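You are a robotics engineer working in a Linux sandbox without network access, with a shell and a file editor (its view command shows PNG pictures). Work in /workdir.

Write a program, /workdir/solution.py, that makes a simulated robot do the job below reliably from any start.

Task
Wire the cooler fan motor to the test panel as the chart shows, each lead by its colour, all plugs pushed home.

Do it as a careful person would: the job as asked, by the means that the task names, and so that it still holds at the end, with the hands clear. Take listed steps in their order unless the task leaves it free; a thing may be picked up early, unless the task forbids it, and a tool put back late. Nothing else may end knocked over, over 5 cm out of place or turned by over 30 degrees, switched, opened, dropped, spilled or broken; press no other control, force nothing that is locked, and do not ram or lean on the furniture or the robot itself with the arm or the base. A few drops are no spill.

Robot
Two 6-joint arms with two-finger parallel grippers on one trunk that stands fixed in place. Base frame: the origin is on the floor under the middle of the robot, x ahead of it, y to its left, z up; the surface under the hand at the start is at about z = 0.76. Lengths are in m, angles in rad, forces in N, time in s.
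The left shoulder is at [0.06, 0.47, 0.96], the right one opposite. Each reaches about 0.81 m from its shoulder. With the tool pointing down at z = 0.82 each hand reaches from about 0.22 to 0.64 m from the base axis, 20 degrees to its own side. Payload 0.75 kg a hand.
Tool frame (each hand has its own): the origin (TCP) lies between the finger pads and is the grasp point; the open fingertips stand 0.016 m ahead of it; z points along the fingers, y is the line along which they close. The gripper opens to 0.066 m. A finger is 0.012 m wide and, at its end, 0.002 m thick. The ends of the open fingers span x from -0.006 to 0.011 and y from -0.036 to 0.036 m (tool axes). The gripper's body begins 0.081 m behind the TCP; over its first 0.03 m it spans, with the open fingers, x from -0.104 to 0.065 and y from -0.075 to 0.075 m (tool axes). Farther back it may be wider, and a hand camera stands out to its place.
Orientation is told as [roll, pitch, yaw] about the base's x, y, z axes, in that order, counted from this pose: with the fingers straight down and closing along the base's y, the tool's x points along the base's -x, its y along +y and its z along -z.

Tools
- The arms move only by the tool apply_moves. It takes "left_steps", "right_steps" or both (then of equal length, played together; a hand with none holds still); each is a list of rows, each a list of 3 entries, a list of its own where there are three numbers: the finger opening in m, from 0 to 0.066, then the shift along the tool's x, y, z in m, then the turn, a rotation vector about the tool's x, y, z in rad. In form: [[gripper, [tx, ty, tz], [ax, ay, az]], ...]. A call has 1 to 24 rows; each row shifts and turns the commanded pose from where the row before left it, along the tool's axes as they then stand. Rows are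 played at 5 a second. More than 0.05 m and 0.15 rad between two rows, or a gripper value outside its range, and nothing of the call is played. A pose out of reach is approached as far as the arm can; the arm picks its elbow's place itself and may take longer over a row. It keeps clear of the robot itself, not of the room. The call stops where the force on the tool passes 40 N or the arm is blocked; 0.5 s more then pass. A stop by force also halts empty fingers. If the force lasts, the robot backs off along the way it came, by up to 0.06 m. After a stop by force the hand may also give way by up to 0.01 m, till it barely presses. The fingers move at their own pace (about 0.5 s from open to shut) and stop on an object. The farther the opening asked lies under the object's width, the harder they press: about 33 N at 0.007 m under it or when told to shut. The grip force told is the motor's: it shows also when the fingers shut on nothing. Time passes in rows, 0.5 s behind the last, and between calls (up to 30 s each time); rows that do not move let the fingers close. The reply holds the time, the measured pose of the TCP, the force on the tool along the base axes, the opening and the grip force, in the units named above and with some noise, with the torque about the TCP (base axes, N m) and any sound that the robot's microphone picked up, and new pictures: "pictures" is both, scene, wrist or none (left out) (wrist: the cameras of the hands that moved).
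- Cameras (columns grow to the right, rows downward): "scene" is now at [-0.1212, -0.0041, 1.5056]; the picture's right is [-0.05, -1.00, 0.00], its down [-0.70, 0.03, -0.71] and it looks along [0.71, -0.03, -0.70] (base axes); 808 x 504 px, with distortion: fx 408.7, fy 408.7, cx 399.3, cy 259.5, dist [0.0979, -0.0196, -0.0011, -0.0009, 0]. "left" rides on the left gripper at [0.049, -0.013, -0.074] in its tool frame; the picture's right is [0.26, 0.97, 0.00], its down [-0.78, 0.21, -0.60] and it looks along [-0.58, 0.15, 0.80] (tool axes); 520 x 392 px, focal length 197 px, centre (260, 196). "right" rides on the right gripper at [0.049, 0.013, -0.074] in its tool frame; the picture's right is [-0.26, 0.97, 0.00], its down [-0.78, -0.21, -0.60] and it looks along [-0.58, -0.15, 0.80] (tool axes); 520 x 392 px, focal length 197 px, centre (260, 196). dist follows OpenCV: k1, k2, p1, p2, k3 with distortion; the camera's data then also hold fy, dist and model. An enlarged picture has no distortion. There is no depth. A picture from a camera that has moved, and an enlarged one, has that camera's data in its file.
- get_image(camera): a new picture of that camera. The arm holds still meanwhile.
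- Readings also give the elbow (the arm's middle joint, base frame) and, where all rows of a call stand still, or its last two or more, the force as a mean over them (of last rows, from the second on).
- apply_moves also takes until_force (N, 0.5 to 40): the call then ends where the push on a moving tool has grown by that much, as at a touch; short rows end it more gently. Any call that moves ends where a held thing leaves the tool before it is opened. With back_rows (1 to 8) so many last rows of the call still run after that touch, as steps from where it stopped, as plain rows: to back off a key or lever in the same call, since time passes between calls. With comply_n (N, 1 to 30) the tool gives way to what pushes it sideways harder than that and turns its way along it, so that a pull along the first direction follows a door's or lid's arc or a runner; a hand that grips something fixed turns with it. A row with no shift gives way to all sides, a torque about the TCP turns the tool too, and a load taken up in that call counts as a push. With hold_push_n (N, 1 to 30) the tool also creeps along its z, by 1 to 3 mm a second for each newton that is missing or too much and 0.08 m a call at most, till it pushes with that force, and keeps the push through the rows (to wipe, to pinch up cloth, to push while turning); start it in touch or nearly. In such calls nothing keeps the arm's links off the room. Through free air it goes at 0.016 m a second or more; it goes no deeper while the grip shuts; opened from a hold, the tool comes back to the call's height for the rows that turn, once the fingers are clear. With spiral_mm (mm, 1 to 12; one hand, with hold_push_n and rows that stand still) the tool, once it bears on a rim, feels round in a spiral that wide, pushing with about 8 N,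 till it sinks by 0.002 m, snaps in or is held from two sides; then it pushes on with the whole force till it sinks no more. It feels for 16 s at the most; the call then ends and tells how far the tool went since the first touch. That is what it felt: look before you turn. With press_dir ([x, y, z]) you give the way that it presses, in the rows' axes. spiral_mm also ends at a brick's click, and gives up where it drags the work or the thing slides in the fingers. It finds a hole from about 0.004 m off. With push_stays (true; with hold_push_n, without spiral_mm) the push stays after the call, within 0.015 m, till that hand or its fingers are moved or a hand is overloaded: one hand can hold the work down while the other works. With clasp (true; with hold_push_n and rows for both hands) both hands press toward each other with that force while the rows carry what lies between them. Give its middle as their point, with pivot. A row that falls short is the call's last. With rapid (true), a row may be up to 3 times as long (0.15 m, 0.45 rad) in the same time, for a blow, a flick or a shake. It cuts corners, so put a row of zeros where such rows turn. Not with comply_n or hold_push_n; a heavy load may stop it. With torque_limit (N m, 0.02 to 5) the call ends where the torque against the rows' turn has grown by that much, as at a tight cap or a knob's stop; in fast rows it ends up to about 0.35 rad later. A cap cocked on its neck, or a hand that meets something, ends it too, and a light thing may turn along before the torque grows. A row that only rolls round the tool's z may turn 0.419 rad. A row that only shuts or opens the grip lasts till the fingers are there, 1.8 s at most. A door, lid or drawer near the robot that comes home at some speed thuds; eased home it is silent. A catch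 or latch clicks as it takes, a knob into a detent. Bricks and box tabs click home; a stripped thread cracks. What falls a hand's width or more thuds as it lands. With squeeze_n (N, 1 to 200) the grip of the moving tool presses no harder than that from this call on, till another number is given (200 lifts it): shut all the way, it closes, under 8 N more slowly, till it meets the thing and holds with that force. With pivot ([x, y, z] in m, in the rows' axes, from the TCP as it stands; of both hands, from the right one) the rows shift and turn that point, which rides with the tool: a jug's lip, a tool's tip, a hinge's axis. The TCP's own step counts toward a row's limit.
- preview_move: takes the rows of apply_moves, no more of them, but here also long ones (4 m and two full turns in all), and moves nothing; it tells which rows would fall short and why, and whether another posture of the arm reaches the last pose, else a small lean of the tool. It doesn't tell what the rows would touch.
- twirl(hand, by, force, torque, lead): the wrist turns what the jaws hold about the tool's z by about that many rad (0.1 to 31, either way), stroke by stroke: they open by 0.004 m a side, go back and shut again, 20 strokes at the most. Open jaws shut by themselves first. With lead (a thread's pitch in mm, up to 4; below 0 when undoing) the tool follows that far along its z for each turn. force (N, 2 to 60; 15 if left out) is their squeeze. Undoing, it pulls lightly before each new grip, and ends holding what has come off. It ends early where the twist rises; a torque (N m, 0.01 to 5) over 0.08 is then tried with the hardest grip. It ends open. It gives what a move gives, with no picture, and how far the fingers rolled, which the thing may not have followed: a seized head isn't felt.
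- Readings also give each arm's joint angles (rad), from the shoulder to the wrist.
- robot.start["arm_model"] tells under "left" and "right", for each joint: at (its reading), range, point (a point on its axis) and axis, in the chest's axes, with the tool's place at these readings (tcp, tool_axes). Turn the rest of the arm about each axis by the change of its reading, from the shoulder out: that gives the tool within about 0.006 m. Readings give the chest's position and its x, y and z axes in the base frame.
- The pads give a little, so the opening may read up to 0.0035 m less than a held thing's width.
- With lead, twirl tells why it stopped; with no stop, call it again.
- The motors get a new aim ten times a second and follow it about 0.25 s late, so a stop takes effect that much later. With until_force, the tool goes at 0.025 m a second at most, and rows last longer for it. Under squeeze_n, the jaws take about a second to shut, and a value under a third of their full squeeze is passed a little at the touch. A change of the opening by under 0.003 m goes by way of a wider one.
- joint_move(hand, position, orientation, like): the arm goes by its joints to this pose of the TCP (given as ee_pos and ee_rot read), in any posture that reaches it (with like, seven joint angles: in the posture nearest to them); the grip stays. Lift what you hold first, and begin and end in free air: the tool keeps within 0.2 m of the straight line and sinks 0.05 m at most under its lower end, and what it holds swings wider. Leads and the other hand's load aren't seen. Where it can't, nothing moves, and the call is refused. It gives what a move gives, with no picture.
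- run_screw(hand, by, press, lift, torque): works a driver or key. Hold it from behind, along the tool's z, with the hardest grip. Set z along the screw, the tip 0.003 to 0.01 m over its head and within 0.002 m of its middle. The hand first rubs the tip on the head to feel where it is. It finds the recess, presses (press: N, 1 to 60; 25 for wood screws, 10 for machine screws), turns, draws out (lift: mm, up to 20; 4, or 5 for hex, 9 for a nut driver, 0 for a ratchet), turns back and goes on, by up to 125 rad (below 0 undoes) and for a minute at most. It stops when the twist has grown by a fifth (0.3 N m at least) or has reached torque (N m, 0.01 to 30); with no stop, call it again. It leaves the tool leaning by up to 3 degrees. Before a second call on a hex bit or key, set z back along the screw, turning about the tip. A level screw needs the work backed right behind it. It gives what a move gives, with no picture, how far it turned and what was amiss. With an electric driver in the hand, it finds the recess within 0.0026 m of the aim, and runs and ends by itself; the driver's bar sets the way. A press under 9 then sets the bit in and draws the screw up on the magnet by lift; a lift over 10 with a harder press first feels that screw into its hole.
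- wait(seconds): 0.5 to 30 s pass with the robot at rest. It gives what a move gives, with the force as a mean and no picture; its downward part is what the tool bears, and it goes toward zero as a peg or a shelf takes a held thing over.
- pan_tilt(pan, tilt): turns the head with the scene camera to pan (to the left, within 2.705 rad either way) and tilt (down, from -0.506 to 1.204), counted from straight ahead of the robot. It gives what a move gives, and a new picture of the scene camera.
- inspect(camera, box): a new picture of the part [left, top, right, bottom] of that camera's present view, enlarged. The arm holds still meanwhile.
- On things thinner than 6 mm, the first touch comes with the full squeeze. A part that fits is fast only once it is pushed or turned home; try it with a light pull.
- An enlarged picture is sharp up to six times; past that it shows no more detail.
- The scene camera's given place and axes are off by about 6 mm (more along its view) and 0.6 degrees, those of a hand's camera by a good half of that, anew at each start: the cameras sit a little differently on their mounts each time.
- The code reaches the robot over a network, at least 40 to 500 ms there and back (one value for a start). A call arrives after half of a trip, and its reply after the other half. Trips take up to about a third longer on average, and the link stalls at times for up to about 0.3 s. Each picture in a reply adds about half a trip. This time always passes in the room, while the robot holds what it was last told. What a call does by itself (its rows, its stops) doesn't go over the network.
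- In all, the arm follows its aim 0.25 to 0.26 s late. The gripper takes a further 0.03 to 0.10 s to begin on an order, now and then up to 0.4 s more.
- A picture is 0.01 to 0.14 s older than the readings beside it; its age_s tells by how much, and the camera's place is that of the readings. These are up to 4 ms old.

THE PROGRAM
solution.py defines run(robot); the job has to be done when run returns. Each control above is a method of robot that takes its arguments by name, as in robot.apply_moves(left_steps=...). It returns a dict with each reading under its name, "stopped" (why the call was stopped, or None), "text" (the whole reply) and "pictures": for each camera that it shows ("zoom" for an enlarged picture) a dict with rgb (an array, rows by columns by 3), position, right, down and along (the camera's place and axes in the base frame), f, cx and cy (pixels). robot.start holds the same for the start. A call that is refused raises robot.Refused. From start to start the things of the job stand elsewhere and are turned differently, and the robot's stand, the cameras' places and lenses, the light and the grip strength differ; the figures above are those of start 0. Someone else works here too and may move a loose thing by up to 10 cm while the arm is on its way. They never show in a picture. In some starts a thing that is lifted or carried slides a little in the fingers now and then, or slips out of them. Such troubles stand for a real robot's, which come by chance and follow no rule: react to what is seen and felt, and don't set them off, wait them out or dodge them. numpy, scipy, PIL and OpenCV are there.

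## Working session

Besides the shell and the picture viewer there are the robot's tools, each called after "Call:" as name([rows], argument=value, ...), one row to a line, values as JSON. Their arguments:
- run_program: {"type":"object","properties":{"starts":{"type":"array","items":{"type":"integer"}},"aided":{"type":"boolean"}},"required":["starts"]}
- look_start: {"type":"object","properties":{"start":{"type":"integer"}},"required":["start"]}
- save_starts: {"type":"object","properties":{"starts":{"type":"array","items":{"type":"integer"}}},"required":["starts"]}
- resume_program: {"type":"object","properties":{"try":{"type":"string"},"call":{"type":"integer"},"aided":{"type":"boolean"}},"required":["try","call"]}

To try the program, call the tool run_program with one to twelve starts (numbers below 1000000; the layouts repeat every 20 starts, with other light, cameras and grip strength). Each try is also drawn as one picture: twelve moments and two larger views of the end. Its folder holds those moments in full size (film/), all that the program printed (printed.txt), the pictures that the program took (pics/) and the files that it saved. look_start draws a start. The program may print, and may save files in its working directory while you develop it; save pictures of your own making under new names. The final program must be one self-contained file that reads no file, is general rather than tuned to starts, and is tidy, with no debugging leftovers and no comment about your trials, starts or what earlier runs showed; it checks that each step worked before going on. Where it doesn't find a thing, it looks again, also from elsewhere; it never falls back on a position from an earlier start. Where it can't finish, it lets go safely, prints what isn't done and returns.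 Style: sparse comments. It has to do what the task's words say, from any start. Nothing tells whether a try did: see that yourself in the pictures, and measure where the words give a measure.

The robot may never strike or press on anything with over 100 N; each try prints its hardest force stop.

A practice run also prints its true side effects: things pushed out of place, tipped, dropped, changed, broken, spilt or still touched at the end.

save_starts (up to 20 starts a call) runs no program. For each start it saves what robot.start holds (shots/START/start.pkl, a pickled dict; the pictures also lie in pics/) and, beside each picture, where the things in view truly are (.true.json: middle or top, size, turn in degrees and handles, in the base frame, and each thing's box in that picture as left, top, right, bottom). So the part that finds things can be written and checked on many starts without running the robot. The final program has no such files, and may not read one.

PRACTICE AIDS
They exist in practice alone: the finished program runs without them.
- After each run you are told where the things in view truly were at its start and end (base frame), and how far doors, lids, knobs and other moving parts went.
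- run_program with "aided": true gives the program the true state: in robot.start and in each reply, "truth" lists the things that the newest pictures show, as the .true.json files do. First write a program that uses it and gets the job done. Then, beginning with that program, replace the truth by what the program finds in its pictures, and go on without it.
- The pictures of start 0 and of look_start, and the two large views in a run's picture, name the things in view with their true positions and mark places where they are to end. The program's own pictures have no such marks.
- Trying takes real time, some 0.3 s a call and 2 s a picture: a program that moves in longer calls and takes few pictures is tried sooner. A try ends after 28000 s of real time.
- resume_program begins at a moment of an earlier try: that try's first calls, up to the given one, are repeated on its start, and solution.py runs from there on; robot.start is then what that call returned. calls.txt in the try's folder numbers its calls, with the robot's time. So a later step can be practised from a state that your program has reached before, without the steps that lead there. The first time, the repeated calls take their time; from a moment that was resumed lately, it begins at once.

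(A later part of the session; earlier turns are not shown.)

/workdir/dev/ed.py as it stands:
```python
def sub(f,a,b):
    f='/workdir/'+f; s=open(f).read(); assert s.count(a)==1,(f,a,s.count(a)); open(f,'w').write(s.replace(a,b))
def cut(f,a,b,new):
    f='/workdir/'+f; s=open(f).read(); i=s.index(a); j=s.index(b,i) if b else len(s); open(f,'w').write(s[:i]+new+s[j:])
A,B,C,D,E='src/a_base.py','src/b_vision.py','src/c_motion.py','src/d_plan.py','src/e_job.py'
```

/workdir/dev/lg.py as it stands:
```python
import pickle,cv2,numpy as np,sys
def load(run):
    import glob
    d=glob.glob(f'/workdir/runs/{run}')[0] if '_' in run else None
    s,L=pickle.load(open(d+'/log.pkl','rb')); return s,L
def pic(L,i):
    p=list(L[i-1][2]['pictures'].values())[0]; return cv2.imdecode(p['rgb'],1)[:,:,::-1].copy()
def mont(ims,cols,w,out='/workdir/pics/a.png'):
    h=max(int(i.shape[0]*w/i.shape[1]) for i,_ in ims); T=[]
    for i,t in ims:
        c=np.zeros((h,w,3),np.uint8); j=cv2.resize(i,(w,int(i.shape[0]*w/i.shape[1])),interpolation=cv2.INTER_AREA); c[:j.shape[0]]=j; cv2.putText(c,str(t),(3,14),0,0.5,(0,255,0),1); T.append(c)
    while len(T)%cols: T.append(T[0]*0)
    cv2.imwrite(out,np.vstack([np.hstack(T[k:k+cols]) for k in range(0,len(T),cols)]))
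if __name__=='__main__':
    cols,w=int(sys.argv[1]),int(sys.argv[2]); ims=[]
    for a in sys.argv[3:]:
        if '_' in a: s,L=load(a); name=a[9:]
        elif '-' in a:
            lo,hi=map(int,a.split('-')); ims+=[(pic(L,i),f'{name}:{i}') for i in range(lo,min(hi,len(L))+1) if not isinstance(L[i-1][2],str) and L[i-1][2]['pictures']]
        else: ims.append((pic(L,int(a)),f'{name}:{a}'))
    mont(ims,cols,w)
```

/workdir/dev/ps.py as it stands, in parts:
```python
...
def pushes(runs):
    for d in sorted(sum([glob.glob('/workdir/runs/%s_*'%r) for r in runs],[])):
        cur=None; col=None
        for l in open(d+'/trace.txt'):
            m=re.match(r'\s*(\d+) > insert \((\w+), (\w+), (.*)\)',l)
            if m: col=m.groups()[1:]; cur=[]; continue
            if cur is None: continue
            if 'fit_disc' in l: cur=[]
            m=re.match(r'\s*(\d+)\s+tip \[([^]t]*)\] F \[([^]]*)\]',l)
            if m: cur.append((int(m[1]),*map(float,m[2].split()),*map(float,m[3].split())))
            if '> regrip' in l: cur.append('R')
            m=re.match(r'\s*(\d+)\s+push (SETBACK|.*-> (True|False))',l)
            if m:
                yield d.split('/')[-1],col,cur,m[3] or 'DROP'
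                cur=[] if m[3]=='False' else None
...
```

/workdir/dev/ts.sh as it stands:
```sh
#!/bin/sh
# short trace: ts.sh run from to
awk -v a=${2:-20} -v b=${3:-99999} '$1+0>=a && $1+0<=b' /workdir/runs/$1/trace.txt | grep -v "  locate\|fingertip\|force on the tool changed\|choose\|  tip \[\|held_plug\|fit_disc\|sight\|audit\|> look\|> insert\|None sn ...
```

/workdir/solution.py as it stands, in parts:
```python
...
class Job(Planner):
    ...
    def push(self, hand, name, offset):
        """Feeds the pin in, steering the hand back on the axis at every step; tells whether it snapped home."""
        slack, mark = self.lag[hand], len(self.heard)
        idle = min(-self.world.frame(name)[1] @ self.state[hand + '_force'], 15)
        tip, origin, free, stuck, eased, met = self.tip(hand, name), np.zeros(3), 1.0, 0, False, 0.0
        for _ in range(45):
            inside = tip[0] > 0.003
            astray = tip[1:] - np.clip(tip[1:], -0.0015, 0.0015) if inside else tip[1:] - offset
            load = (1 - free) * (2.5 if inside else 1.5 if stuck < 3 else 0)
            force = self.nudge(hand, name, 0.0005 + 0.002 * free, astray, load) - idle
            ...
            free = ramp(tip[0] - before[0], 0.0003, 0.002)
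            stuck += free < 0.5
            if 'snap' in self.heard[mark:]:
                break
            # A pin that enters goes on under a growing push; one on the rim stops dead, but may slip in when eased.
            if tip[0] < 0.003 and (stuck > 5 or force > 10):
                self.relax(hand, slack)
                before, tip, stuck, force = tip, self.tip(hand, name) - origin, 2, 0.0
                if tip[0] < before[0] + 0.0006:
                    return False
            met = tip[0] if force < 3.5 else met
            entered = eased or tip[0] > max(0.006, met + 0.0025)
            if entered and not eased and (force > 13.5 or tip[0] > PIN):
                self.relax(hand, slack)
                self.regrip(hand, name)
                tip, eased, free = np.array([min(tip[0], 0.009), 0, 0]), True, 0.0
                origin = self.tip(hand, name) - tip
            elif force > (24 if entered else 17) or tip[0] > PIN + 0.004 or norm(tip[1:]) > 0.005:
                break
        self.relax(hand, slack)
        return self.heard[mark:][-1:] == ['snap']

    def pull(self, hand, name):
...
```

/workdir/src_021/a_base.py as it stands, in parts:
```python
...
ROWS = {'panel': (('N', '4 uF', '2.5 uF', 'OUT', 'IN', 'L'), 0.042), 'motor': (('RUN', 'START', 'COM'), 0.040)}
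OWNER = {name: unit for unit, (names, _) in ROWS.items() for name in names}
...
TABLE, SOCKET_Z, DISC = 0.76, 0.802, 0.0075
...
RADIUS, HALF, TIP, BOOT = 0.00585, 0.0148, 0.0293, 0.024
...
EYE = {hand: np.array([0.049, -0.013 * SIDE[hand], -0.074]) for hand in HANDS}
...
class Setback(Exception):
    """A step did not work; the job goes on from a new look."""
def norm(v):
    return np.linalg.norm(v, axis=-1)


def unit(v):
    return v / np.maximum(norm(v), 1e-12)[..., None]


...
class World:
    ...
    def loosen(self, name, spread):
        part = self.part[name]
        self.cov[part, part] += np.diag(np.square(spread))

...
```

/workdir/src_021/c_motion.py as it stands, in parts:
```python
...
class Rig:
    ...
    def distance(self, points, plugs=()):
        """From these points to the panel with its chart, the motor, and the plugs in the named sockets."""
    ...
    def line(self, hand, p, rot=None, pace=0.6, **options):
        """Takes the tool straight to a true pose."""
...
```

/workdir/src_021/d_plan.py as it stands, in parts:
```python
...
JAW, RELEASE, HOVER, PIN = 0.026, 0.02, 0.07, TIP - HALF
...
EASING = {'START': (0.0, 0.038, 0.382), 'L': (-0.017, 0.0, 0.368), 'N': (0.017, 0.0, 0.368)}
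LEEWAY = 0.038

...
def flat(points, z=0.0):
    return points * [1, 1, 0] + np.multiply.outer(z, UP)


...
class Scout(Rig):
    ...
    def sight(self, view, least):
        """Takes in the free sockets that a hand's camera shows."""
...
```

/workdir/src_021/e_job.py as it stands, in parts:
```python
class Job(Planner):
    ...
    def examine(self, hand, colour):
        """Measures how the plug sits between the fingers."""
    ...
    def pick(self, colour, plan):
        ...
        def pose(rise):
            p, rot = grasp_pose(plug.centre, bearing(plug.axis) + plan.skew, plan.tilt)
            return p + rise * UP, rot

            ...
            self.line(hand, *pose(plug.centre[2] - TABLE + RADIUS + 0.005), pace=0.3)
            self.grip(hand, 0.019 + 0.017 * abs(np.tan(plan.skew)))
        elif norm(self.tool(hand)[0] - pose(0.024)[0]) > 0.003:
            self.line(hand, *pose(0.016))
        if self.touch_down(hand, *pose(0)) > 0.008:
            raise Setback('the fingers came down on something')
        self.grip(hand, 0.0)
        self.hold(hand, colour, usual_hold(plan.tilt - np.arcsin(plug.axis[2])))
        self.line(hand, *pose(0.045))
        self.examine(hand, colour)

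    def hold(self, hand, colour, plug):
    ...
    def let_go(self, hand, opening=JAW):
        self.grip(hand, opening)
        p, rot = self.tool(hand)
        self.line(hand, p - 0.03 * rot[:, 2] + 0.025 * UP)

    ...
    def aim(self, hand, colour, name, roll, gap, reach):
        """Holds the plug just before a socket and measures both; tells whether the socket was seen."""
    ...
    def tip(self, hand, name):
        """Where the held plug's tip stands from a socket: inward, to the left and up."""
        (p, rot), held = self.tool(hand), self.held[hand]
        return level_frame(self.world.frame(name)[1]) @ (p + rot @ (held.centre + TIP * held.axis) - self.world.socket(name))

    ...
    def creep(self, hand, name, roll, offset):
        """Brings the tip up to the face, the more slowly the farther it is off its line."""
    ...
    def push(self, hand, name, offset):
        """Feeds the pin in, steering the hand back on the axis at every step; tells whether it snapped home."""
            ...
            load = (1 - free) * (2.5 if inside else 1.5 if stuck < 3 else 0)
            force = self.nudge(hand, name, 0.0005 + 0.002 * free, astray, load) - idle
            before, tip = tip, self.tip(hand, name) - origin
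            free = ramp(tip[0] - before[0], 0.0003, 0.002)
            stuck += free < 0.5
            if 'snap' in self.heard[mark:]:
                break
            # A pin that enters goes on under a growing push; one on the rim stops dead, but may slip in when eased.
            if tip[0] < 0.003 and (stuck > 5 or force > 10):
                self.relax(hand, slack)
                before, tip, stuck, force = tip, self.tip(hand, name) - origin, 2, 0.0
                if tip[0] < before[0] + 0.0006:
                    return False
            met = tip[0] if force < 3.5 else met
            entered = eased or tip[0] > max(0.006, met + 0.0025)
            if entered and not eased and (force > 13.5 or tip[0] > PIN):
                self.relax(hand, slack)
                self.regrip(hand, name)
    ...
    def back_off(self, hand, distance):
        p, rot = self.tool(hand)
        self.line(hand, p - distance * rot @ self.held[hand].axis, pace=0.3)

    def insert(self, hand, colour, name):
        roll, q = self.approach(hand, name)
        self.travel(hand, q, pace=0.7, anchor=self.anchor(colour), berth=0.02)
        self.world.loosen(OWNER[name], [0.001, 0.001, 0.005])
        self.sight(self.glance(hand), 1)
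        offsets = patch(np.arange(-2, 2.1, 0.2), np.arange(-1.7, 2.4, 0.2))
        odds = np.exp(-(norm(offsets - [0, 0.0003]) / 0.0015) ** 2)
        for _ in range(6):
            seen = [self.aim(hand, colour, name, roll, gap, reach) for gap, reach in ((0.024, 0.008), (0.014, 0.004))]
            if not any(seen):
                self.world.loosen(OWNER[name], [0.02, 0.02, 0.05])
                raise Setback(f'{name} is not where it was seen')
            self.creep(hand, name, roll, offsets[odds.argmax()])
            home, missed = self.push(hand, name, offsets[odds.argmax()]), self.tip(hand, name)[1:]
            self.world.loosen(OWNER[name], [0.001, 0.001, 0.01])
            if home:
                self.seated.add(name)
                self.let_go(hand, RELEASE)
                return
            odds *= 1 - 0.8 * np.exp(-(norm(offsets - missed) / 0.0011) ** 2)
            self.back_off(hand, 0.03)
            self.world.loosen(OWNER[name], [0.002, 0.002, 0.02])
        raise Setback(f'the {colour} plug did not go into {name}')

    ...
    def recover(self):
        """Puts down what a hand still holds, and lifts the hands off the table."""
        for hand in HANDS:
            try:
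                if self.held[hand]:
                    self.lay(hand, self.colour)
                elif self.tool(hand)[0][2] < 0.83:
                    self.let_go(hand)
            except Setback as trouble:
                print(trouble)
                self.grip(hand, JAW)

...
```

```bash
cd /workdir; cat > dev/loops.py <<'E'
import sys,glob; sys.path.insert(0,'dev')
from lg import *
for d in sorted(sum([glob.glob('runs/%s'%r) for r in sys.argv[1:]],[]),key=lambda d:(int(d[14:])%20,d)):
    try: st,L=load(d[5:])
    except Exception as e: continue
    T={}
    for n,k,r in L[-3:]:
        if isinstance(r,str): continue
        for t in r.get('truth',[]): T[t['name'],tuple(t['centre']) if 'plug' in t['name'] else 0]=t
    if d.endswith('122'): print([t for k,t in T.items() if 'yellow test' in k[0]])
    s=''
    for c in ('yellow','blue','black','red'):
        P=[t['centre'] for k,t in T.items() if k[0]==c+' banana plug']; t=T.get((c+' test lead',0))
        if t and len(P)==2: s+=' | %s f%3.0f w%3.0f cx%3.0f z%3.0f %s'%(c[:3],1e3*np.mean(P,0)[0]+15,1e3*abs(P[0][1]-P[1][1]),1e3*t['centre'][0],1e3*t['centre'][2]-760,'%3.0f'%(1e3*min(p[0] for p in t['corners'])))
    print(int(d[14:])%20,d[5:8],d[14:],s)
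E
python3 dev/loops.py '019_*' '020_*' '021_*' '01[468]_start*2'
```

```text
0 019 80  | yel f438 w303 cx330 z 19 358 | blu f440 w221 cx322 z 17 271 | bla f444 w 98 cx330 z 24 271 | red f440 w 42 cx333 z 26 278
1 019 81  | yel f373 w282 cx248 z  1 245 | blu f376 w200 cx257 z 12 206 | bla f380 w 77 cx268 z 18 214 | red f379 w 42 cx272 z 27 216
1 021 121  | yel f370 w279 cx244 z  1 238 | blu f372 w197 cx253 z 11 202 | bla f377 w 74 cx267 z 16 213 | red f378 w 41 cx272 z 25 217
2 014 2  | yel f322 w287 cx213 z 49 190 | blu f247 w 13 cx182 z-95 156 | bla f264 w 11 cx197 z-50 162 | red f328 w142 cx229 z 24 179
2 016 42  | yel f322 w287 cx196 z  1 200 | blu f322 w205 cx205 z  9 151 | bla f324 w 81 cx210 z 17 155 | red f330 w 42 cx225 z 22 167
2 018 62  | yel f338 w287 cx242 z 40 223 | blu f338 w205 cx244 z 33 204 | bla f340 w 81 cx251 z 30 214 | red f331 w 42 cx229 z 33 180
2 019 82  | yel f346 w298 cx219 z 13 230 | blu f344 w217 cx227 z 17 172 | bla f340 w 94 cx227 z 20 174 | red f352 w 42 cx251 z 25 196
2 020 102  | yel f348 w301 cx221 z 14 230 | blu f345 w220 cx237 z 33 199 | bla f338 w 97 cx225 z 24 169 | red f360 w 41 cx260 z 23 205
[{'name': 'yellow test lead', 'centre': [0.226, 0.049, 0.789], 'corners': [[0.208, 0.142, 0.816], [0.243, -0.06, 0.798], [0.317, -0.1, 0.802], [0.314, 0.178, 0.802]], 'top_z': 0.817}]
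2 021 122  | yel f354 w282 cx226 z 29 208 | blu f358 w200 cx237 z 27 174 | bla f361 w 76 cx261 z 53 204 | red f355 w 42 cx247 z 26 193
3 020 103  | yel f342 w210 cx274 z 22 213 | blu f379 w148 cx307 z 43 265 | bla f403 w 40 cx319 z 76 268 | red f318 w 34 cx226 z135 169
3 021 123  | yel f366 w284 cx238 z 18 182 | blu f370 w202 cx247 z 23 186 | bla f376 w 79 cx259 z 28 200 | red f341 w 41 cx236 z 29 177
4 020 104  | yel f475 w187 cx422 z 31 364 | blu f502 w214 cx385 z 29 345 | bla f506 w 90 cx390 z 25 335 | red f486 w 42 cx379 z 26 322
4 021 104  | yel f502 w296 cx373 z 14 370 | blu f502 w214 cx383 z 28 343 | bla f506 w 91 cx390 z 27 334 | red f486 w 42 cx378 z 26 324
5 020 105  | yel f448 w299 cx320 z 16 315 | blu f446 w218 cx330 z 30 282 | bla f442 w 95 cx326 z 28 272 | red f462 w 41 cx356 z 25 300
6 020 106  | yel f404 w287 cx282 z 38 261 | blu f402 w205 cx290 z 34 237 | bla f398 w 82 cx281 z 30 225 | red f410 w 42 cx303 z 25 248
7 019 87  | yel f438 w326 cx343 z 23 365 | blu f430 w246 cx322 z 17 330 | bla f419 w124 cx321 z 25 272 | red f442 w 41 cx337 z 25 279
8 019 88  | yel f470 w313 cx352 z 34 326 | blu f468 w231 cx366 z 32 326 | bla f464 w107 cx349 z 32 299 | red f476 w 42 cx369 z 24 315
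8 020 108  | yel f470 w313 cx349 z 34 332 | blu f468 w231 cx355 z 32 318 | bla f466 w108 cx359 z 29 301 | red f476 w 42 cx368 z 25 314
9 020 109  | yel f367 w321 cx274 z 22 284 | blu f358 w242 cx252 z 28 251 | bla f344 w121 cx236 z 41 188 | red f366 w 41 cx261 z 27 205
9 021 129  | yel f375 w305 cx251 z 20 270 | blu f370 w224 cx258 z 31 228 | bla f362 w102 cx247 z 30 192 | red f370 w 42 cx262 z 25 207
10 020 110  | yel f370 w310 cx252 z 33 234 | blu f363 w230 cx258 z 32 214 | bla f353 w108 cx240 z 24 182 | red f377 w 41 cx271 z 26 213
10 021 130  | yel f374 w298 cx250 z 36 236 | blu f370 w216 cx259 z 33 215 | bla f366 w 93 cx250 z 30 195 | red f368 w 42 cx261 z 25 207
11 019 91  | yel f398 w290 cx289 z 21 304 | blu f399 w209 cx279 z 23 228 | bla f402 w 85 cx295 z 27 238 | red f419 w 42 cx312 z 26 254
11 021 131  | yel f398 w295 cx293 z 20 305 | blu f398 w213 cx280 z 18 230 | bla f399 w 89 cx287 z 21 234 | red f418 w 42 cx311 z 25 257
12 014 12  | yel f448 w305 cx320 z 13 328 | blu f450 w222 cx332 z 18 278 | bla f455 w 99 cx341 z 22 287 | red f446 w 41 cx339 z 24 285
12 019 92  | yel f448 w305 cx339 z 27 294 | blu f450 w223 cx331 z 19 278 | bla f455 w 99 cx340 z 23 283 | red f446 w 41 cx338 z 26 283
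13 020 113  | yel f364 w318 cx239 z 20 255 | blu f361 w238 cx247 z 21 251 | bla f353 w116 cx241 z 24 186 | red f378 w 41 cx273 z 26 217
13 021 133  | yel f362 w299 cx233 z 25 227 | blu f364 w217 cx245 z 19 183 | bla f365 w 92 cx274 z 33 253 | red f359 w 42 cx252 z 25 197
14 020 114  | yel f359 w303 cx257 z 35 225 | blu f358 w221 cx248 z 35 208 | bla f356 w 97 cx241 z 26 184 | red f363 w 41 cx258 z 25 201
14 021 134  | yel f360 w295 cx232 z 26 174 | blu f362 w214 cx244 z 33 193 | bla f362 w 90 cx246 z 27 190 | red f364 w 42 cx256 z 25 201
15 020 115  | yel f388 w305 cx268 z 13 260 | blu f388 w223 cx288 z 25 307 | bla f390 w 99 cx276 z 24 223 | red f368 w 42 cx261 z 27 206
16 020 116  | yel f376 w314 cx257 z 34 252 | blu f370 w233 cx260 z 30 253 | bla f360 w111 cx247 z 29 191 | red f380 w 41 cx274 z 26 219
16 021 136  | yel f372 w293 cx249 z 37 233 | blu f371 w211 cx255 z 33 211 | bla f369 w 88 cx252 z 28 194 | red f368 w 42 cx260 z 25 205
17 019 97  | yel f416 w317 cx299 z 35 275 | blu f414 w235 cx304 z 33 268 | bla f411 w111 cx298 z 30 248 | red f424 w 42 cx317 z 27 262
18 019 98  | yel f394 w293 cx268 z 17 250 | blu f397 w212 cx327 z 33 323 | bla f403 w 89 cx288 z 22 231 | red f382 w 42 cx276 z 25 221
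19 019 99  | yel f385 w284 cx258 z  6 202 | blu f388 w203 cx268 z 14 209 | bla f392 w 79 cx277 z 21 222 | red f374 w 42 cx266 z 25 212
```

```bash
cd /workdir; cat > dev/evo.py <<'E'
import sys,glob; sys.path.insert(0,'dev')
from lg import *
st,L=load(sys.argv[1])
idx=[i for i,(n,k,r) in enumerate(L) if n=='inspect' and k.get('camera')=='scene']
for i in idx:
    if i+1 in idx and i+2 in idx:
        T={t['name']:t for n,k,r in L[i:i+3] for t in r.get('truth',[])}
        s=''
        for c in sys.argv[2:]:
            t=T.get(c+' test lead')
            if t: s+=' | %s c(%d,%d,%d) top %d %s'%(c[:3],*(1e3*(np.array(t['centre'])-[0,0,.76])),1e3*t['top_z']-760,' '.join('(%d,%d,%d)' % tuple(1e3 * (np.array(c) - [0, 0, .76])) for c in sorted(t['corners'])[:2]))
        print(i+1,s)
E
python3 dev/evo.py 021_start122 yellow blue | tail -12; python3 dev/lg.py 2 780 021_start122 213 296 342 683
```

```text
176  | yel c(233,141,28) top 83 (182,209,18) (271,-8,6) | blu c(401,420,2) top 6 (361,490,2) (395,499,2)
213  | yel c(232,61,40) top 78 (208,158,77) (274,-82,43) | blu c(401,420,2) top 6 (361,490,2) (395,499,2)
258  | yel c(232,61,40) top 78 (208,158,76) (270,-79,43) | blu c(238,108,28) top 73 (187,156,22) (271,-17,6)
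296  | yel c(231,59,40) top 77 (208,157,76) (266,-77,43) | blu c(239,58,36) top 64 (188,98,37) (272,-37,42)
342  | yel c(233,59,40) top 79 (209,157,78) (269,-82,43) | blu c(240,57,36) top 65 (186,95,34) (272,-38,41)
388  | yel c(232,58,40) top 80 (210,154,79) (266,-78,42) | blu c(240,57,35) top 63 (189,99,35) (271,-39,41)
453  | yel c(232,57,41) top 80 (212,152,79) (266,-77,43) | blu c(240,59,32) top 50 (201,121,38) (265,-31,41)
509  | yel c(228,51,33) top 66 (210,144,64) (247,-63,39) | blu c(238,54,32) top 47 (189,100,28) (257,-26,40)
550  | yel c(228,51,33) top 66 (210,144,64) (247,-63,39) | blu c(238,54,32) top 47 (189,100,28) (257,-26,40)
589  | yel c(228,51,33) top 66 (210,144,64) (247,-63,39) | blu c(238,54,32) top 47 (189,100,28) (257,-26,40)
641  | yel c(227,51,30) top 60 (207,145,57) (247,-63,39) | blu c(236,49,26) top 43 (183,86,13) (188,29,1)
683  | yel c(226,49,29) top 57 (208,142,55) (243,-60,38) | blu c(237,43,27) top 42 (174,70,11) (181,29,-3)
```

View /workdir/pics/a.png

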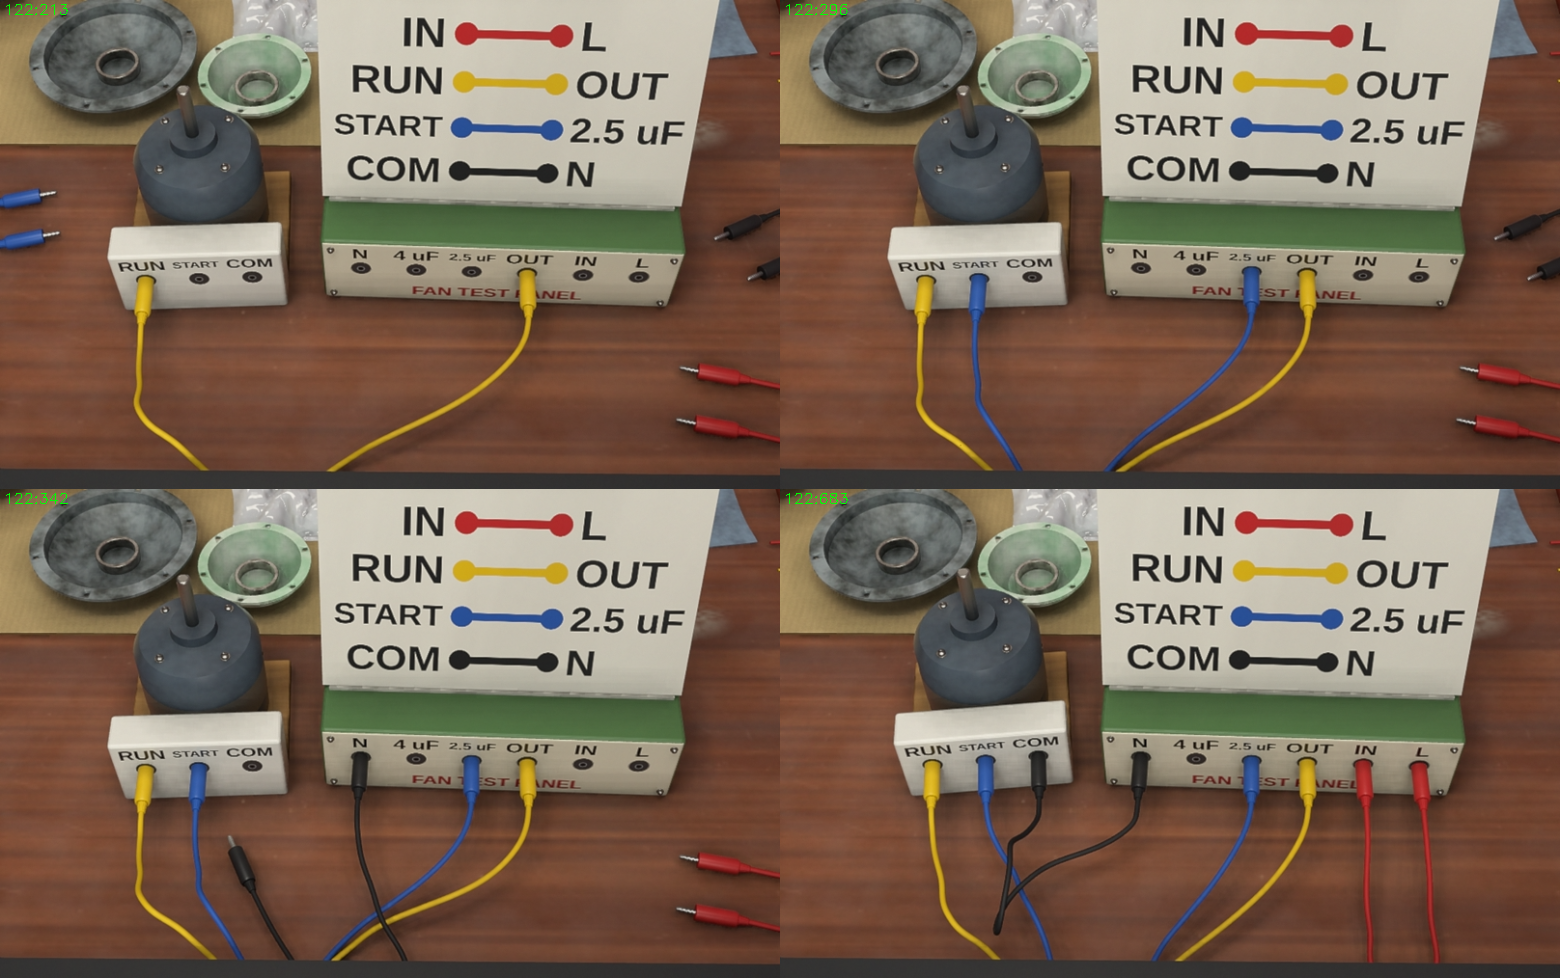

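```bash
cd /workdir; for r in 121 134 122; do echo == $r; grep -n "! stopped" runs/021_start$r/trace.txt | grep -v "changed by as much" | cut -c1-150; n=$(grep "! stopped" runs/021_start$r/trace.txt | grep -v "changed by as much" | head -1 | awk '{print $1}'); awk -v n=$n '$1+0>=n-7 && $1+0<=n+3' runs/021_start$r/trace.txt | grep -v TRUTH | cut -c1-150; done
```

```text
== 121
38:  44   ! stopped in row 2 (left hand): the arm was blocked (hand on something outside); the commanded pose is now the m None 
310: 320   ! stopped in row 9 (left hand): the force on the tool passed its limit at 40 N (the readings are from after the  None 
  37      tip [tcp [307.7  45.6 822.1] F [-17.4   3.4   5.6]
  38      tip [tcp [307.8  45.6 822.1] F [-19.2  -0.5   4.5]
  39      tip [tcp [307.8  45.7 822.1] F [-21.   -0.2   5.3]
  40      tip [tcp [313.2  46.8 822.9] F [-23.4   1.5  11.5]
  41      tip [tcp [314.9  47.2 823.1] F [-21.3  -0.1   4.8]
  42      tip [tcp [321.   48.5 824. ] F [-15.8   0.5  -3.6]
  43      tip [tcp [321.   48.4 824. ] F [-22.4   5.6   4.6]
  44   ! stopped in row 2 (left hand): the arm was blocked (hand on something outside); the commanded pose is now the m None 
  44      tip [tcp [323.5  48.7 824.1] F [0.3 1.3 0.5]
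  45      tip [tcp [323.7  48.7 822.7] F [-2.3  6.5  4.2]
  46 > look ()
== 134
43:  49   ! stopped in row 2 (left hand): the force on the tool passed its limit at 40 N (the readings are from after the  None 
92: 103   ! stopped in row 2 (right hand): the arm was blocked (hand on something outside); the commanded pose is now the  None 
  42      tip [tcp [318.8 133.3 821.9] F [-24.1   4.1   5.4]
  43      tip [tcp [323.6 134.1 822. ] F [-18.    1.9   0.8]
  44      tip [tcp [324.7 134.3 822.1] F [-23.4   4.5   6.2]
  45      tip [tcp [329.8 135.  822.5] F [-14.9   1.7  -1.6]
  46      tip [tcp [333.5 135.3 822.8] F [-20.7   3.4   4.1]
  47      tip [tcp [333.6 135.2 822.8] F [-23.3   4.2   7.8]
  48      tip [tcp [338.9 136.5 823.1] F [-19.9   0.3   4.1]
  49   ! stopped in row 2 (left hand): the force on the tool passed its limit at 40 N (the readings are from after the  None 
  49      tip [tcp [341.6 136.8 822.9] F [-0.3 -0.5 -0.8]
  50      tip [tcp [341.  137.  821.2] F [-2.8  3.7  2.2]
  51 > look ()
== 122
88: 100   ! stopped in row 2 (right hand): the arm was blocked (hand on something outside); the commanded pose is now the  None 
  93      tip [tcp [313.1  25.7 822.1] F [-11.4  -9.    4. ]
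  94      tip [tcp [313.4  26.1 822.1] F [-12.1  -4.3   1.6]
  95      tip [tcp [314.7  27.  822. ] F [-12.9  -5.5   2.4]
  96      tip [tcp [314.9  27.1 822.1] F [-15.4 -10.8   2.9]
  97      tip [tcp [315.2  27.2 822.3] F [-16.2  -0.6   2.2]
  98      tip [tcp [316.2  27.4 822.4] F [-15.4   4.4   1.9]
  99      tip [tcp [318.8  27.9 822.7] F [-16.1   6.1   2.1]
 100   ! stopped in row 2 (right hand): the arm was blocked (hand on something outside); the commanded pose is now the  None 
 100      tip [tcp [319.2  27.5 823.3] F [ 0.1 -2.9 -0.1]
 101      tip [tcp [319.2  27.2 821.4] F [-2.5 -7.8  2.4]
 102 > look ()
```

```bash
cd /workdir; dev/ts.sh 021_start121 300 345; awk '$1+0>=314 && $1+0<=324' runs/021_start121/trace.txt | cut -c1-200; python3 - <<'E'
import sys; sys.path.insert(0,'dev')
from lg import *
st,L=load('021_start121')
for i in range(316,323):
    n,k,r=L[i-1]; print(i,n,{a:(len(b) if 'steps' in a else b) for a,b in k.items()}, np.round(r['left_ee_pos'],3), np.round(r['left_ee_rot'],2), r['left_force'], r['left_gripper_width'], r['stopped'])
print(L[319][2]['text'][:600])
E
```

```text
 305 next_lead () -> black
 305 > pick (black, 11.1 left t36 s24 [313.3 35.3 765.8],[0.84 0.54 -0. ],0.91) COM))
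 309 STRAYS 61 blocking 0 t>=8 h 36-44
 316 td -> -0.0005
 320 ! stopped in row 9 (left hand): the force on the tool passed its limit at 40 N (the readings are from aft
 320 > lay (left, black)
 325 td -> 0.0108
 331 next_lead () -> black
 331 > pick (black, 3.7 right t31 s24 [316.3 20.7 765.8],[0.96 0.29 -0. ],0.97) COM))
 336 td -> -0.0017
 314   ! stopped in row 2 (left hand): the force on the tool changed by as much as was asked; the commanded pose now li None 
 315   ! stopped in row 3 (left hand): the force on the tool changed by as much as was asked; the commanded pose now li None 
 316   ! stopped in row 2 (left hand): the force on the tool changed by as much as was asked; the commanded pose now li None 
 316   touch_down (left, [0.3096 0.0281 0.7794], R) -> -0.0005
 319   held_plug (view, black, Plug([ 2.2  0.  15.3],[-0.8  0.   0.6],0.00)) -> Plug([-3.7 -0.8 18.1],[-0.78 -0.01  0.62],0.48)
 319 > insert (left, black, COM)
 319   approach (left, COM) -> (0.0000, [ 1.3949  0.6647  1.5397 -0.9951  1.0879  1.9706])
 320   ! stopped in row 9 (left hand): the force on the tool passed its limit at 40 N (the readings are from after the  None 
 320   insert SETBACK the left arm did not get through
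 320 > recover ()
 320 > lay (left, black)
 322   ! stopped in row 4 (left hand): the force on the tool changed by as much as was asked; the commanded pose now li None 
 323   ! stopped in row 2 (left hand): the force on the tool changed by as much as was asked; the commanded pose now li None 
 324   ! stopped in row 2 (left hand): the force on the tool changed by as much as was asked; the commanded pose now li None 
316 apply_moves {'left_steps': 2, 'until_force': 9} [0.309 0.029 0.78 ] [ 0.04 -0.62  0.97] [0.8, -5.9, -2.8] 0.0269 stopped in row 2 (left hand): the force on the tool changed by as much as was asked; the commanded pose now lies on the row's line, as far along as the tool got
317 apply_moves {'left_steps': 1} [0.309 0.03  0.783] [ 0.05 -0.63  0.96] [-2.5, 8.8, -0.3] 0.0098 None
318 apply_moves {'left_steps': 4} [0.306 0.033 0.809] [ 0.09 -0.64  0.93] [9.1, -27.4, -17.9] 0.0097 NoneTraceback (most recent call last):
  File "<stdin>", line 5, in <module>
KeyError: 'left_ee_pos'
```

```bash
cd /workdir; awk '$1+0>=303 && $1+0<=313' runs/021_start121/trace.txt | cut -c1-260;  python3 - <<'E'
import sys; sys.path.insert(0,'dev')
from lg import *
st,L=load('021_start121')
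for i in range(306,327):
    n,k,r=L[i-1]
    if 'left_ee_pos' in r: print(i,n,{a:(len(b) if 'steps' in a else b) for a,b in k.items()}, np.round(r['left_ee_pos'],3), np.round(r['left_ee_rot'],2), r['left_force'], r['left_gripper_width'])
E
python3 dev/lg.py 3 520 021_start121 303 307 309 319 329 333
```

```text
 305   locate ((view, view, view)) -> True
 305   TRUTH bla(316,38,6|90) bla(382,-60,42|90) blu(339,53,42|91) blu(373,-144,42|90) red(281,-346,6|90) red(324,-336,6|90) yel(339,93,42|90) yel(370,-186,42|90)
 305   audit () -> None
 305   next_lead () -> black
 305   loose_plugs (black, (view, view, view)) -> (Plug([313.3  35.3 765.8],[ 0.84  0.54 -0.  ],0.91))
 305   choose (black, (Plug([313.3  35.3 765.8],[ 0.84  0.54 -0.  ],0.91)), (Plug([313.3  35.3 765.8],[ 0.84  0.54 -0.  ],0.91))) -> Plan(11.1 left t36 s24 Plug([313.3  35.3 765.8],[ 0.84  0.54 -0.  ],0.91) COM)
 305 > pick (black, Plan(11.1 left t36 s24 Plug([313.3  35.3 765.8],[ 0.84  0.54 -0.  ],0.91) COM))
 307   spot (left, black, Plug([313.3  35.3 765.8],[ 0.84  0.54 -0.  ],0.91), 0.0250) -> (view, Plug([314.7  34.  765.8],[ 0.85  0.53 -0.01],0.82))
 309   spot (left, black, Plug([314.7  34.  765.8],[ 0.85  0.53 -0.01],0.82), 0.0120) -> (view, Plug([313.5  34.2 765.8],[ 0.83  0.55 -0.02],0.80))
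 309   STRAYS 61 blocking 0 t>=8 h 36-44
306 apply_moves {'left_steps': 21} [0.312 0.035 0.844] [ 0.06 -0.65  0.94] [-4.9, 14.3, 1.4] 0.0258
308 apply_moves {'left_steps': 4} [0.31  0.028 0.803] [ 0.04 -0.62  0.94] [-1.3, 1.0, 2.3] 0.0258
310 apply_moves {'left_steps': 3} [0.309 0.03  0.828] [ 0.05 -0.63  0.96] [1.6, -1.9, -5.4] 0.0258
311 apply_moves {'left_steps': 1} [0.309 0.029 0.83 ] [ 0.05 -0.63  0.96] [0.1, 0.6, -4.8] 0.0016
312 apply_moves {'left_steps': 5} [0.31  0.027 0.802] [ 0.03 -0.62  0.97] [0.1, 0.2, 2.9] 0.0016
313 apply_moves {'left_steps': 1} [0.31  0.027 0.8  ] [ 0.03 -0.62  0.97] [1.2, -2.1, 3.1] 0.0269
314 apply_moves {'left_steps': 3, 'until_force': 6} [0.309 0.029 0.792] [ 0.04 -0.63  0.97] [4.6, -14.2, -2.1] 0.0269
315 apply_moves {'left_steps': 3, 'until_force': 6} [0.31  0.027 0.786] [ 0.03 -0.62  0.97] [2.1, -1.0, 0.0] 0.027
316 apply_moves {'left_steps': 2, 'until_force': 9} [0.309 0.029 0.78 ] [ 0.04 -0.62  0.97] [0.8, -5.9, -2.8] 0.0269
317 apply_moves {'left_steps': 1} [0.309 0.03  0.783] [ 0.05 -0.63  0.96] [-2.5, 8.8, -0.3] 0.0098
318 apply_moves {'left_steps': 4} [0.306 0.033 0.809] [ 0.09 -0.64  0.93] [9.1, -27.4, -17.9] 0.0097
320 apply_moves {'left_steps': 17} [0.302 0.036 0.807] [ 0.08 -0.74  0.61] [-2.2, 10.7, -0.3] 0.0097
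321 apply_moves {'left_steps': 12} [ 0.301 -0.014  0.848] [ 0.04 -0.64 -0.01] [-0.4, -1.3, 2.0] 0.0097
322 apply_moves {'left_steps': 6, 'until_force': 6} [ 0.298 -0.013  0.805] [ 0.04 -0.65 -0.03] [2.0, -8.6, -0.5] 0.0097
323 apply_moves {'left_steps': 3, 'until_force': 6} [ 0.298 -0.013  0.803] [ 0.05 -0.64 -0.04] [0.2, 3.0, 1.0] 0.0097
324 apply_moves {'left_steps': 3, 'until_force': 9} [ 0.296 -0.013  0.799] [ 0.05 -0.65 -0.04] [1.4, -1.7, -2.6] 0.0097
325 apply_moves {'left_steps': 3, 'until_force': 12} [ 0.297 -0.013  0.791] [ 0.05 -0.64 -0.04] [0.7, -6.2, -3.2] 0.0097
326 apply_moves {'left_steps': 1} [ 0.297 -0.012  0.792] [ 0.05 -0.64 -0.04] [-1.3, 5.7, 0.1] 0.0257
```

View /workdir/pics/a.png

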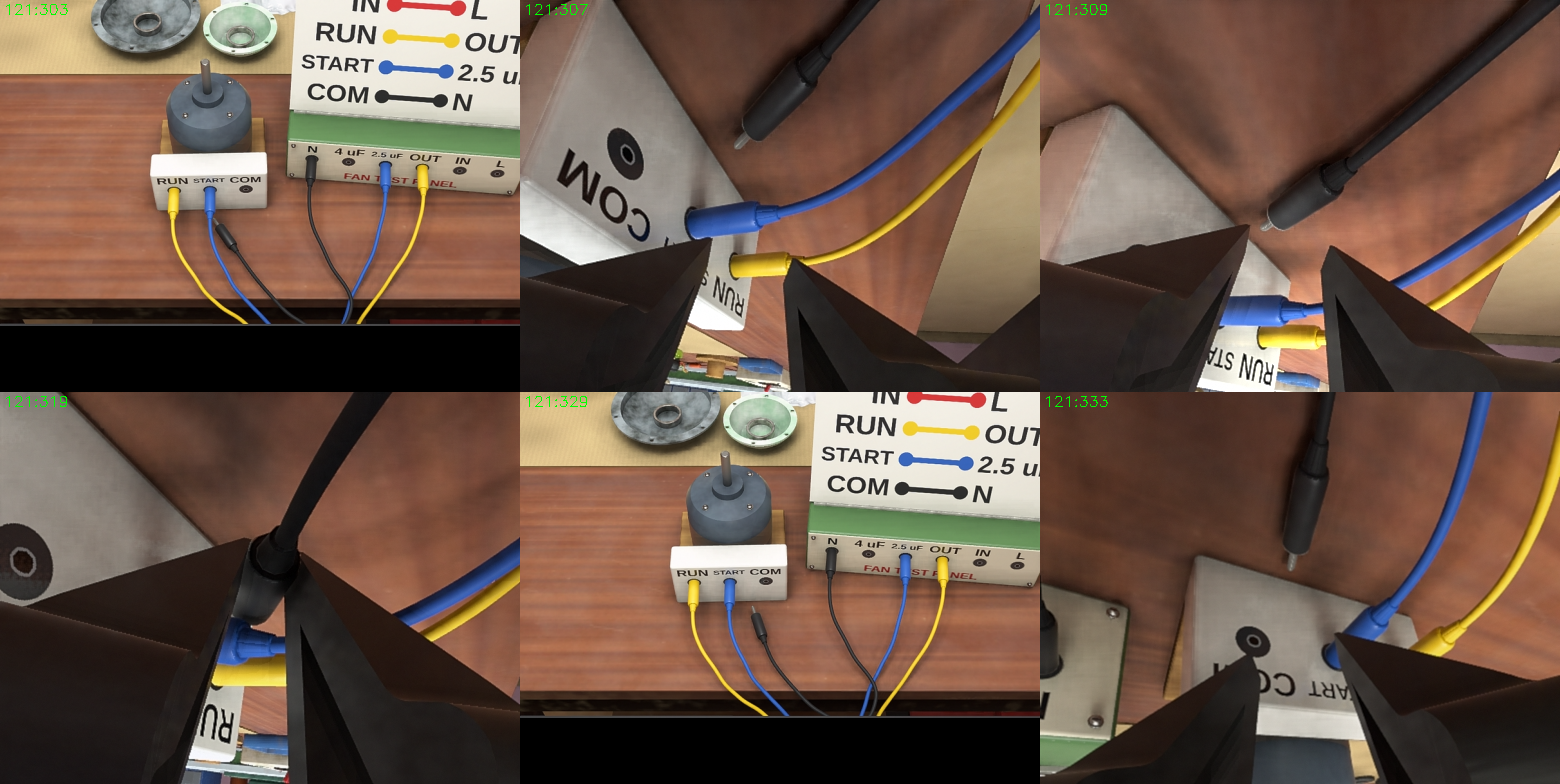

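```bash
cd /workdir; cat > /tmp/e1.py <<'E'
from ed import *
sub(E,"""        self.line(hand, *pose(0.045))
        self.examine(hand, colour)
""","""        # A pin that lies under a seated plug is drawn out from there first.
        backs = np.outer((0, 0.015, 0.03), plug.axis * [1, 1, 0])
        above = flat(plug.centre + np.outer((HALF, TIP), plug.axis) - backs[:, None], SOCKET_Z)
        back = backs[np.minimum(self.distance(above, self.seated).min(1), 0.008).argmax()]
        for rise in (0.012, 0.045) if back.any() else (0.045,):
            p, rot = pose(rise)
            self.line(hand, p - back, rot)
        self.examine(hand, colour)
""")
sub(E,"""            if tip[0] < 0.003 and (stuck > 5 or force > 10):
""","""            dead = not eased and tip[0] < min(met + 0.0015, 0.0085)
            if tip[0] < 0.003 and stuck > 5 or (tip[0] < 0.003 or dead) and force > 10:
""")
cut(E,"        odds = np.exp(-(norm(offsets - [0, 0.0003])","        raise Setback(f'the {colour} plug did not go into {name}')","""        odds, felt = np.exp(-(norm(offsets - [0, -0.0002 if colour == 'black' else 0.0003]) / 0.0015) ** 2), False
        for _ in range(7):
            if not felt and not any([self.aim(hand, colour, name, roll, 0.024, 0.008),
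                                     self.aim(hand, colour, name, roll, 0.014, 0.004)]):
                self.world.loosen(OWNER[name], [0.02, 0.02, 0.05])
                raise Setback(f'{name} is not where it was seen')
            self.creep(hand, name, roll, offsets[odds.argmax()])
            home, missed = self.push(hand, name, offsets[odds.argmax()]), self.tip(hand, name)
            self.world.loosen(OWNER[name], [0.001, 0.001, 0.01])
            if home:
                self.seated.add(name)
                self.let_go(hand, RELEASE)
                return
            # Meeting the face early or late tells how far off the plug was judged along the line of sight.
            felt, held = not felt and 0.003 < abs(missed[0]) < 0.0085, self.held[hand]
            if felt:
                self.held[hand] = held._replace(centre=held.centre + missed[0] * unit(EYE[hand] - held.centre))
                continue
            odds *= 1 - 0.8 * np.exp(-(norm(offsets - missed[1:]) / 0.0011) ** 2)
            self.back_off(hand, 0.03)
            self.world.loosen(OWNER[name], [0.002, 0.002, 0.02])
""")
sub(E,"""        \"\"\"Puts down what a hand still holds, and lifts the hands off the table.\"\"\"
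""","""        \"\"\"Puts down what a hand still holds, and lifts the hands off the table.\"\"\"
        for name in ROWS:
            self.world.loosen(name, [0.003, 0.002, 0.02])
""")
sub(D,"LEEWAY = 0.038","LEEWAY = 0.04")
E
PYTHONPATH=dev python3 /tmp/e1.py; grep -n "did not go into" -B28 src/e_job.py | head -40; cat dev/build.sh; dev/build.sh; python3 dev/fk.py 2>&1 | tail -3; head -30 dev/fk.py
```

```text
277-
278-    def insert(self, hand, colour, name):
279-        roll, q = self.approach(hand, name)
280-        self.travel(hand, q, pace=0.7, anchor=self.anchor(colour), berth=0.02)
281-        self.world.loosen(OWNER[name], [0.001, 0.001, 0.005])
282-        self.sight(self.glance(hand), 1)
283-        offsets = patch(np.arange(-2, 2.1, 0.2), np.arange(-1.7, 2.4, 0.2))
284-        odds, felt = np.exp(-(norm(offsets - [0, -0.0002 if colour == 'black' else 0.0003]) / 0.0015) ** 2), False
285-        for _ in range(7):
286-            if not felt and not any([self.aim(hand, colour, name, roll, 0.024, 0.008),
287-                                     self.aim(hand, colour, name, roll, 0.014, 0.004)]):
288-                self.world.loosen(OWNER[name], [0.02, 0.02, 0.05])
289-                raise Setback(f'{name} is not where it was seen')
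290-            self.creep(hand, name, roll, offsets[odds.argmax()])
291-            home, missed = self.push(hand, name, offsets[odds.argmax()]), self.tip(hand, name)
292-            self.world.loosen(OWNER[name], [0.001, 0.001, 0.01])
293-            if home:
294-                self.seated.add(name)
295-                self.let_go(hand, RELEASE)
296-                return
297-            # Meeting the face early or late tells how far off the plug was judged along the line of sight.
298-            felt, held = not felt and 0.003 < abs(missed[0]) < 0.0085, self.held[hand]
299-            if felt:
300-                self.held[hand] = held._replace(centre=held.centre + missed[0] * unit(EYE[hand] - held.centre))
301-                continue
302-            odds *= 1 - 0.8 * np.exp(-(norm(offsets - missed[1:]) / 0.0011) ** 2)
303-            self.back_off(hand, 0.03)
304-            self.world.loosen(OWNER[name], [0.002, 0.002, 0.02])
305:        raise Setback(f'the {colour} plug did not go into {name}')
#!/bin/sh
cd /workdir
if [ "$1" = final ]; then cat src/[a-e]_*.py > solution.py; else cat src/[a-e]_*.py dev/tail.py > solution.py; fi
python3 -m py_compile solution.py && wc -l solution.py
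1864 solution.py
import sys,pickle,time,json,glob; import numpy as np
src=open('dev/fake.py').read(); exec(src[:src.index("n=int(sys.argv[1])")])
Rig.FRICTION=Rig.FRICTION*0.01
class T:
    def may_be_filled(s,p): return np.zeros(p.shape[:-1],bool)
    leads={}; edge=0.21
_reply=Fake.reply
def reply(s,stopped=None,**k):
    r=_reply(s,stopped,**k)
    for h in HANDS: r[h+'_force']=np.zeros(3)
    return r
Fake.reply=reply
def stats(J,F):
    C=np.array([(J.clearance(h,q,w,close=True),J.leeway(h,q,w),J.arms[h].slack(q),-abs(J.arms[h].forward(q)[2][2,1])) for h,q,w in F.path]); F.path=[]
    return 'clr %.3f lee %.3f slk %.2f elb %.2f'%tuple(C.min(0))
for n in map(int,sys.argv[1:]):
    F=Fake(n); REC[0]=rec=Recorder(F); J=Job(rec); J.table=T(); J.located=True; TT={}; PL={c:[] for c in CHART}
    for f in glob.glob(f'shots/{n}/pics/*true.json'):
        for t in json.load(open(f))['things']: TT[(t['name'],tuple(t['centre']))]=t
    for (nm,c),t in TT.items():
        for u,nn,dep in(('panel','fan test panel',0.0625),('motor','cooler fan motor',0.065)):
            if nm==nn: yaw=np.radians(t['yaw']+90); J.world.reset(u,[*(np.array(c)-dep*heading(yaw))[:2],yaw])
        if 'banana' in nm:
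            col=nm.split()[0]; ax=heading(np.radians(t['yaw']+(-90 if col in('yellow','blue') else 90))); PL[col].append(Plug(np.array(c)-0.002*ax,ax,1))
    for h in HANDS: J.park(h)
    V=[]
    J.glance=lambda h:V.append(h[0]); J.sight=lambda v,l:{}; fingertip=lambda v,s:(0,0,0); J.world.settle=lambda v:v
    for h in HANDS: J.calibrate(h)
    print(n,'cal',''.join(V),stats(J,F))
    J.places={u:J.world.socket(u) for u in OWNER}
```

```bash
cd /workdir; cat > /tmp/e2.py <<'E'
from ed import *
sub(E,'''steering the hand back on the axis at every step; tells whether it snapped home."""''','''steering the hand back on the axis at every step; tells where it ended."""''')
sub(E,"""                if tip[0] < before[0] + 0.0006:
                    return False
""","""                if tip[0] < before[0] + 0.0006:
                    return 'rim'
""")
sub(E,"""        return self.heard[mark:][-1:] == ['snap']
""","""        return 'home' if self.heard[mark:][-1:] == ['snap'] else 'stuck'
""")
sub(E,"""            home, missed = self.push(""","""            end, missed = self.push(""")
sub(E,"""            if home:
""","""            if end == 'home':
""")
sub(E,"felt, held = not felt and 0.003 < abs(missed[0]) < 0.0085, self.held[hand]","felt, held = not felt and end == 'rim' and 0.003 < abs(missed[0]) < 0.0085, self.held[hand]")
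E
PYTHONPATH=dev python3 /tmp/e2.py; sed -i 's/(True|False)/(True|False|home|rim|stuck)/; s/cur=\[\] if m\[3\]==.False. else None/cur=[] if m[3] in ("False","rim","stuck") else None/' dev/ps.py; dev/build.sh; python3 -m pyflakes solution.py 2>&1 | head; timeout 300 python3 dev/fk.py 2 | tail -8; sed -n 1,40p dev/rp.py
```

```text
1864 solution.py
python3.13: No module named pyflakes
2 START 0.311 left moved 0.036 tilt 39 clr 0.017 lee 0.010 slk 0.50 elb -0.51
2 L 0.329 right moved 0.037 tilt 44 clr 0.017 lee 0.010 slk 0.50 elb -0.52
2 N 0.350 left moved 0.017 tilt 46 clr 0.018 lee 0.029 slk 0.50 elb -0.50
2 START 0.347 NOT MOVED
2 yel l 0.8 RUN  clr 0.064 lee 0.017 slk 0.24 elb -0.51
2 blu l 0.8 START  clr 0.041 lee 0.015 slk 0.30 elb -0.51
2 bla r 1.6 N  clr 0.030 lee 0.024 slk 0.26 elb -0.50
2 red r 2.1 IN  clr 0.044 lee 0.019 slk 0.31 elb -0.51
import sys; sys.path.insert(0,'/workdir/dev')
from lg import *
import glob, types
class End(BaseException): pass
class Replay:
    class Refused(Exception): pass
    def __init__(s,run,hook=None,upto=10**9):
        s.start,s.L=load(run); s.i=0; s.hook=hook; s.upto=upto
    def __getattr__(s,name):
        def call(**k):
            if s.i>=min(len(s.L),s.upto): raise End
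            n,kk,r=s.L[s.i]; s.i+=1
            if n!=name: print('replay diverged at',s.i,n,name); raise End
            if isinstance(r,str): raise s.Refused(r)
            r=dict(r,pictures={c:dict(p,rgb=cv2.imdecode(p['rgb'],1)) for c,p in r.get('pictures',{}).items()})
            if s.hook: s.hook(s.i,n,kk,r)
            return r
        return call
def module(run):
    m=types.ModuleType('sol'); path=f'/workdir/runs/{run}/solution.py' if '_' in run else run
    exec(compile(open(path).read(),path,'exec'),m.__dict__); return m
def replay(run,hook=None,upto=10**9,m=None):
    m=m or module(run); R=Replay(run,None,upto); m.REC[0]=rec=m.Recorder(R); job=m.Job(rec)
    if hook: R.hook=lambda i,n,k,r: hook(m,job,i,n,k,r)
    try: job.work()
    except End: pass
    except Exception as e: print('ended',repr(e))
    return m,job,R
```

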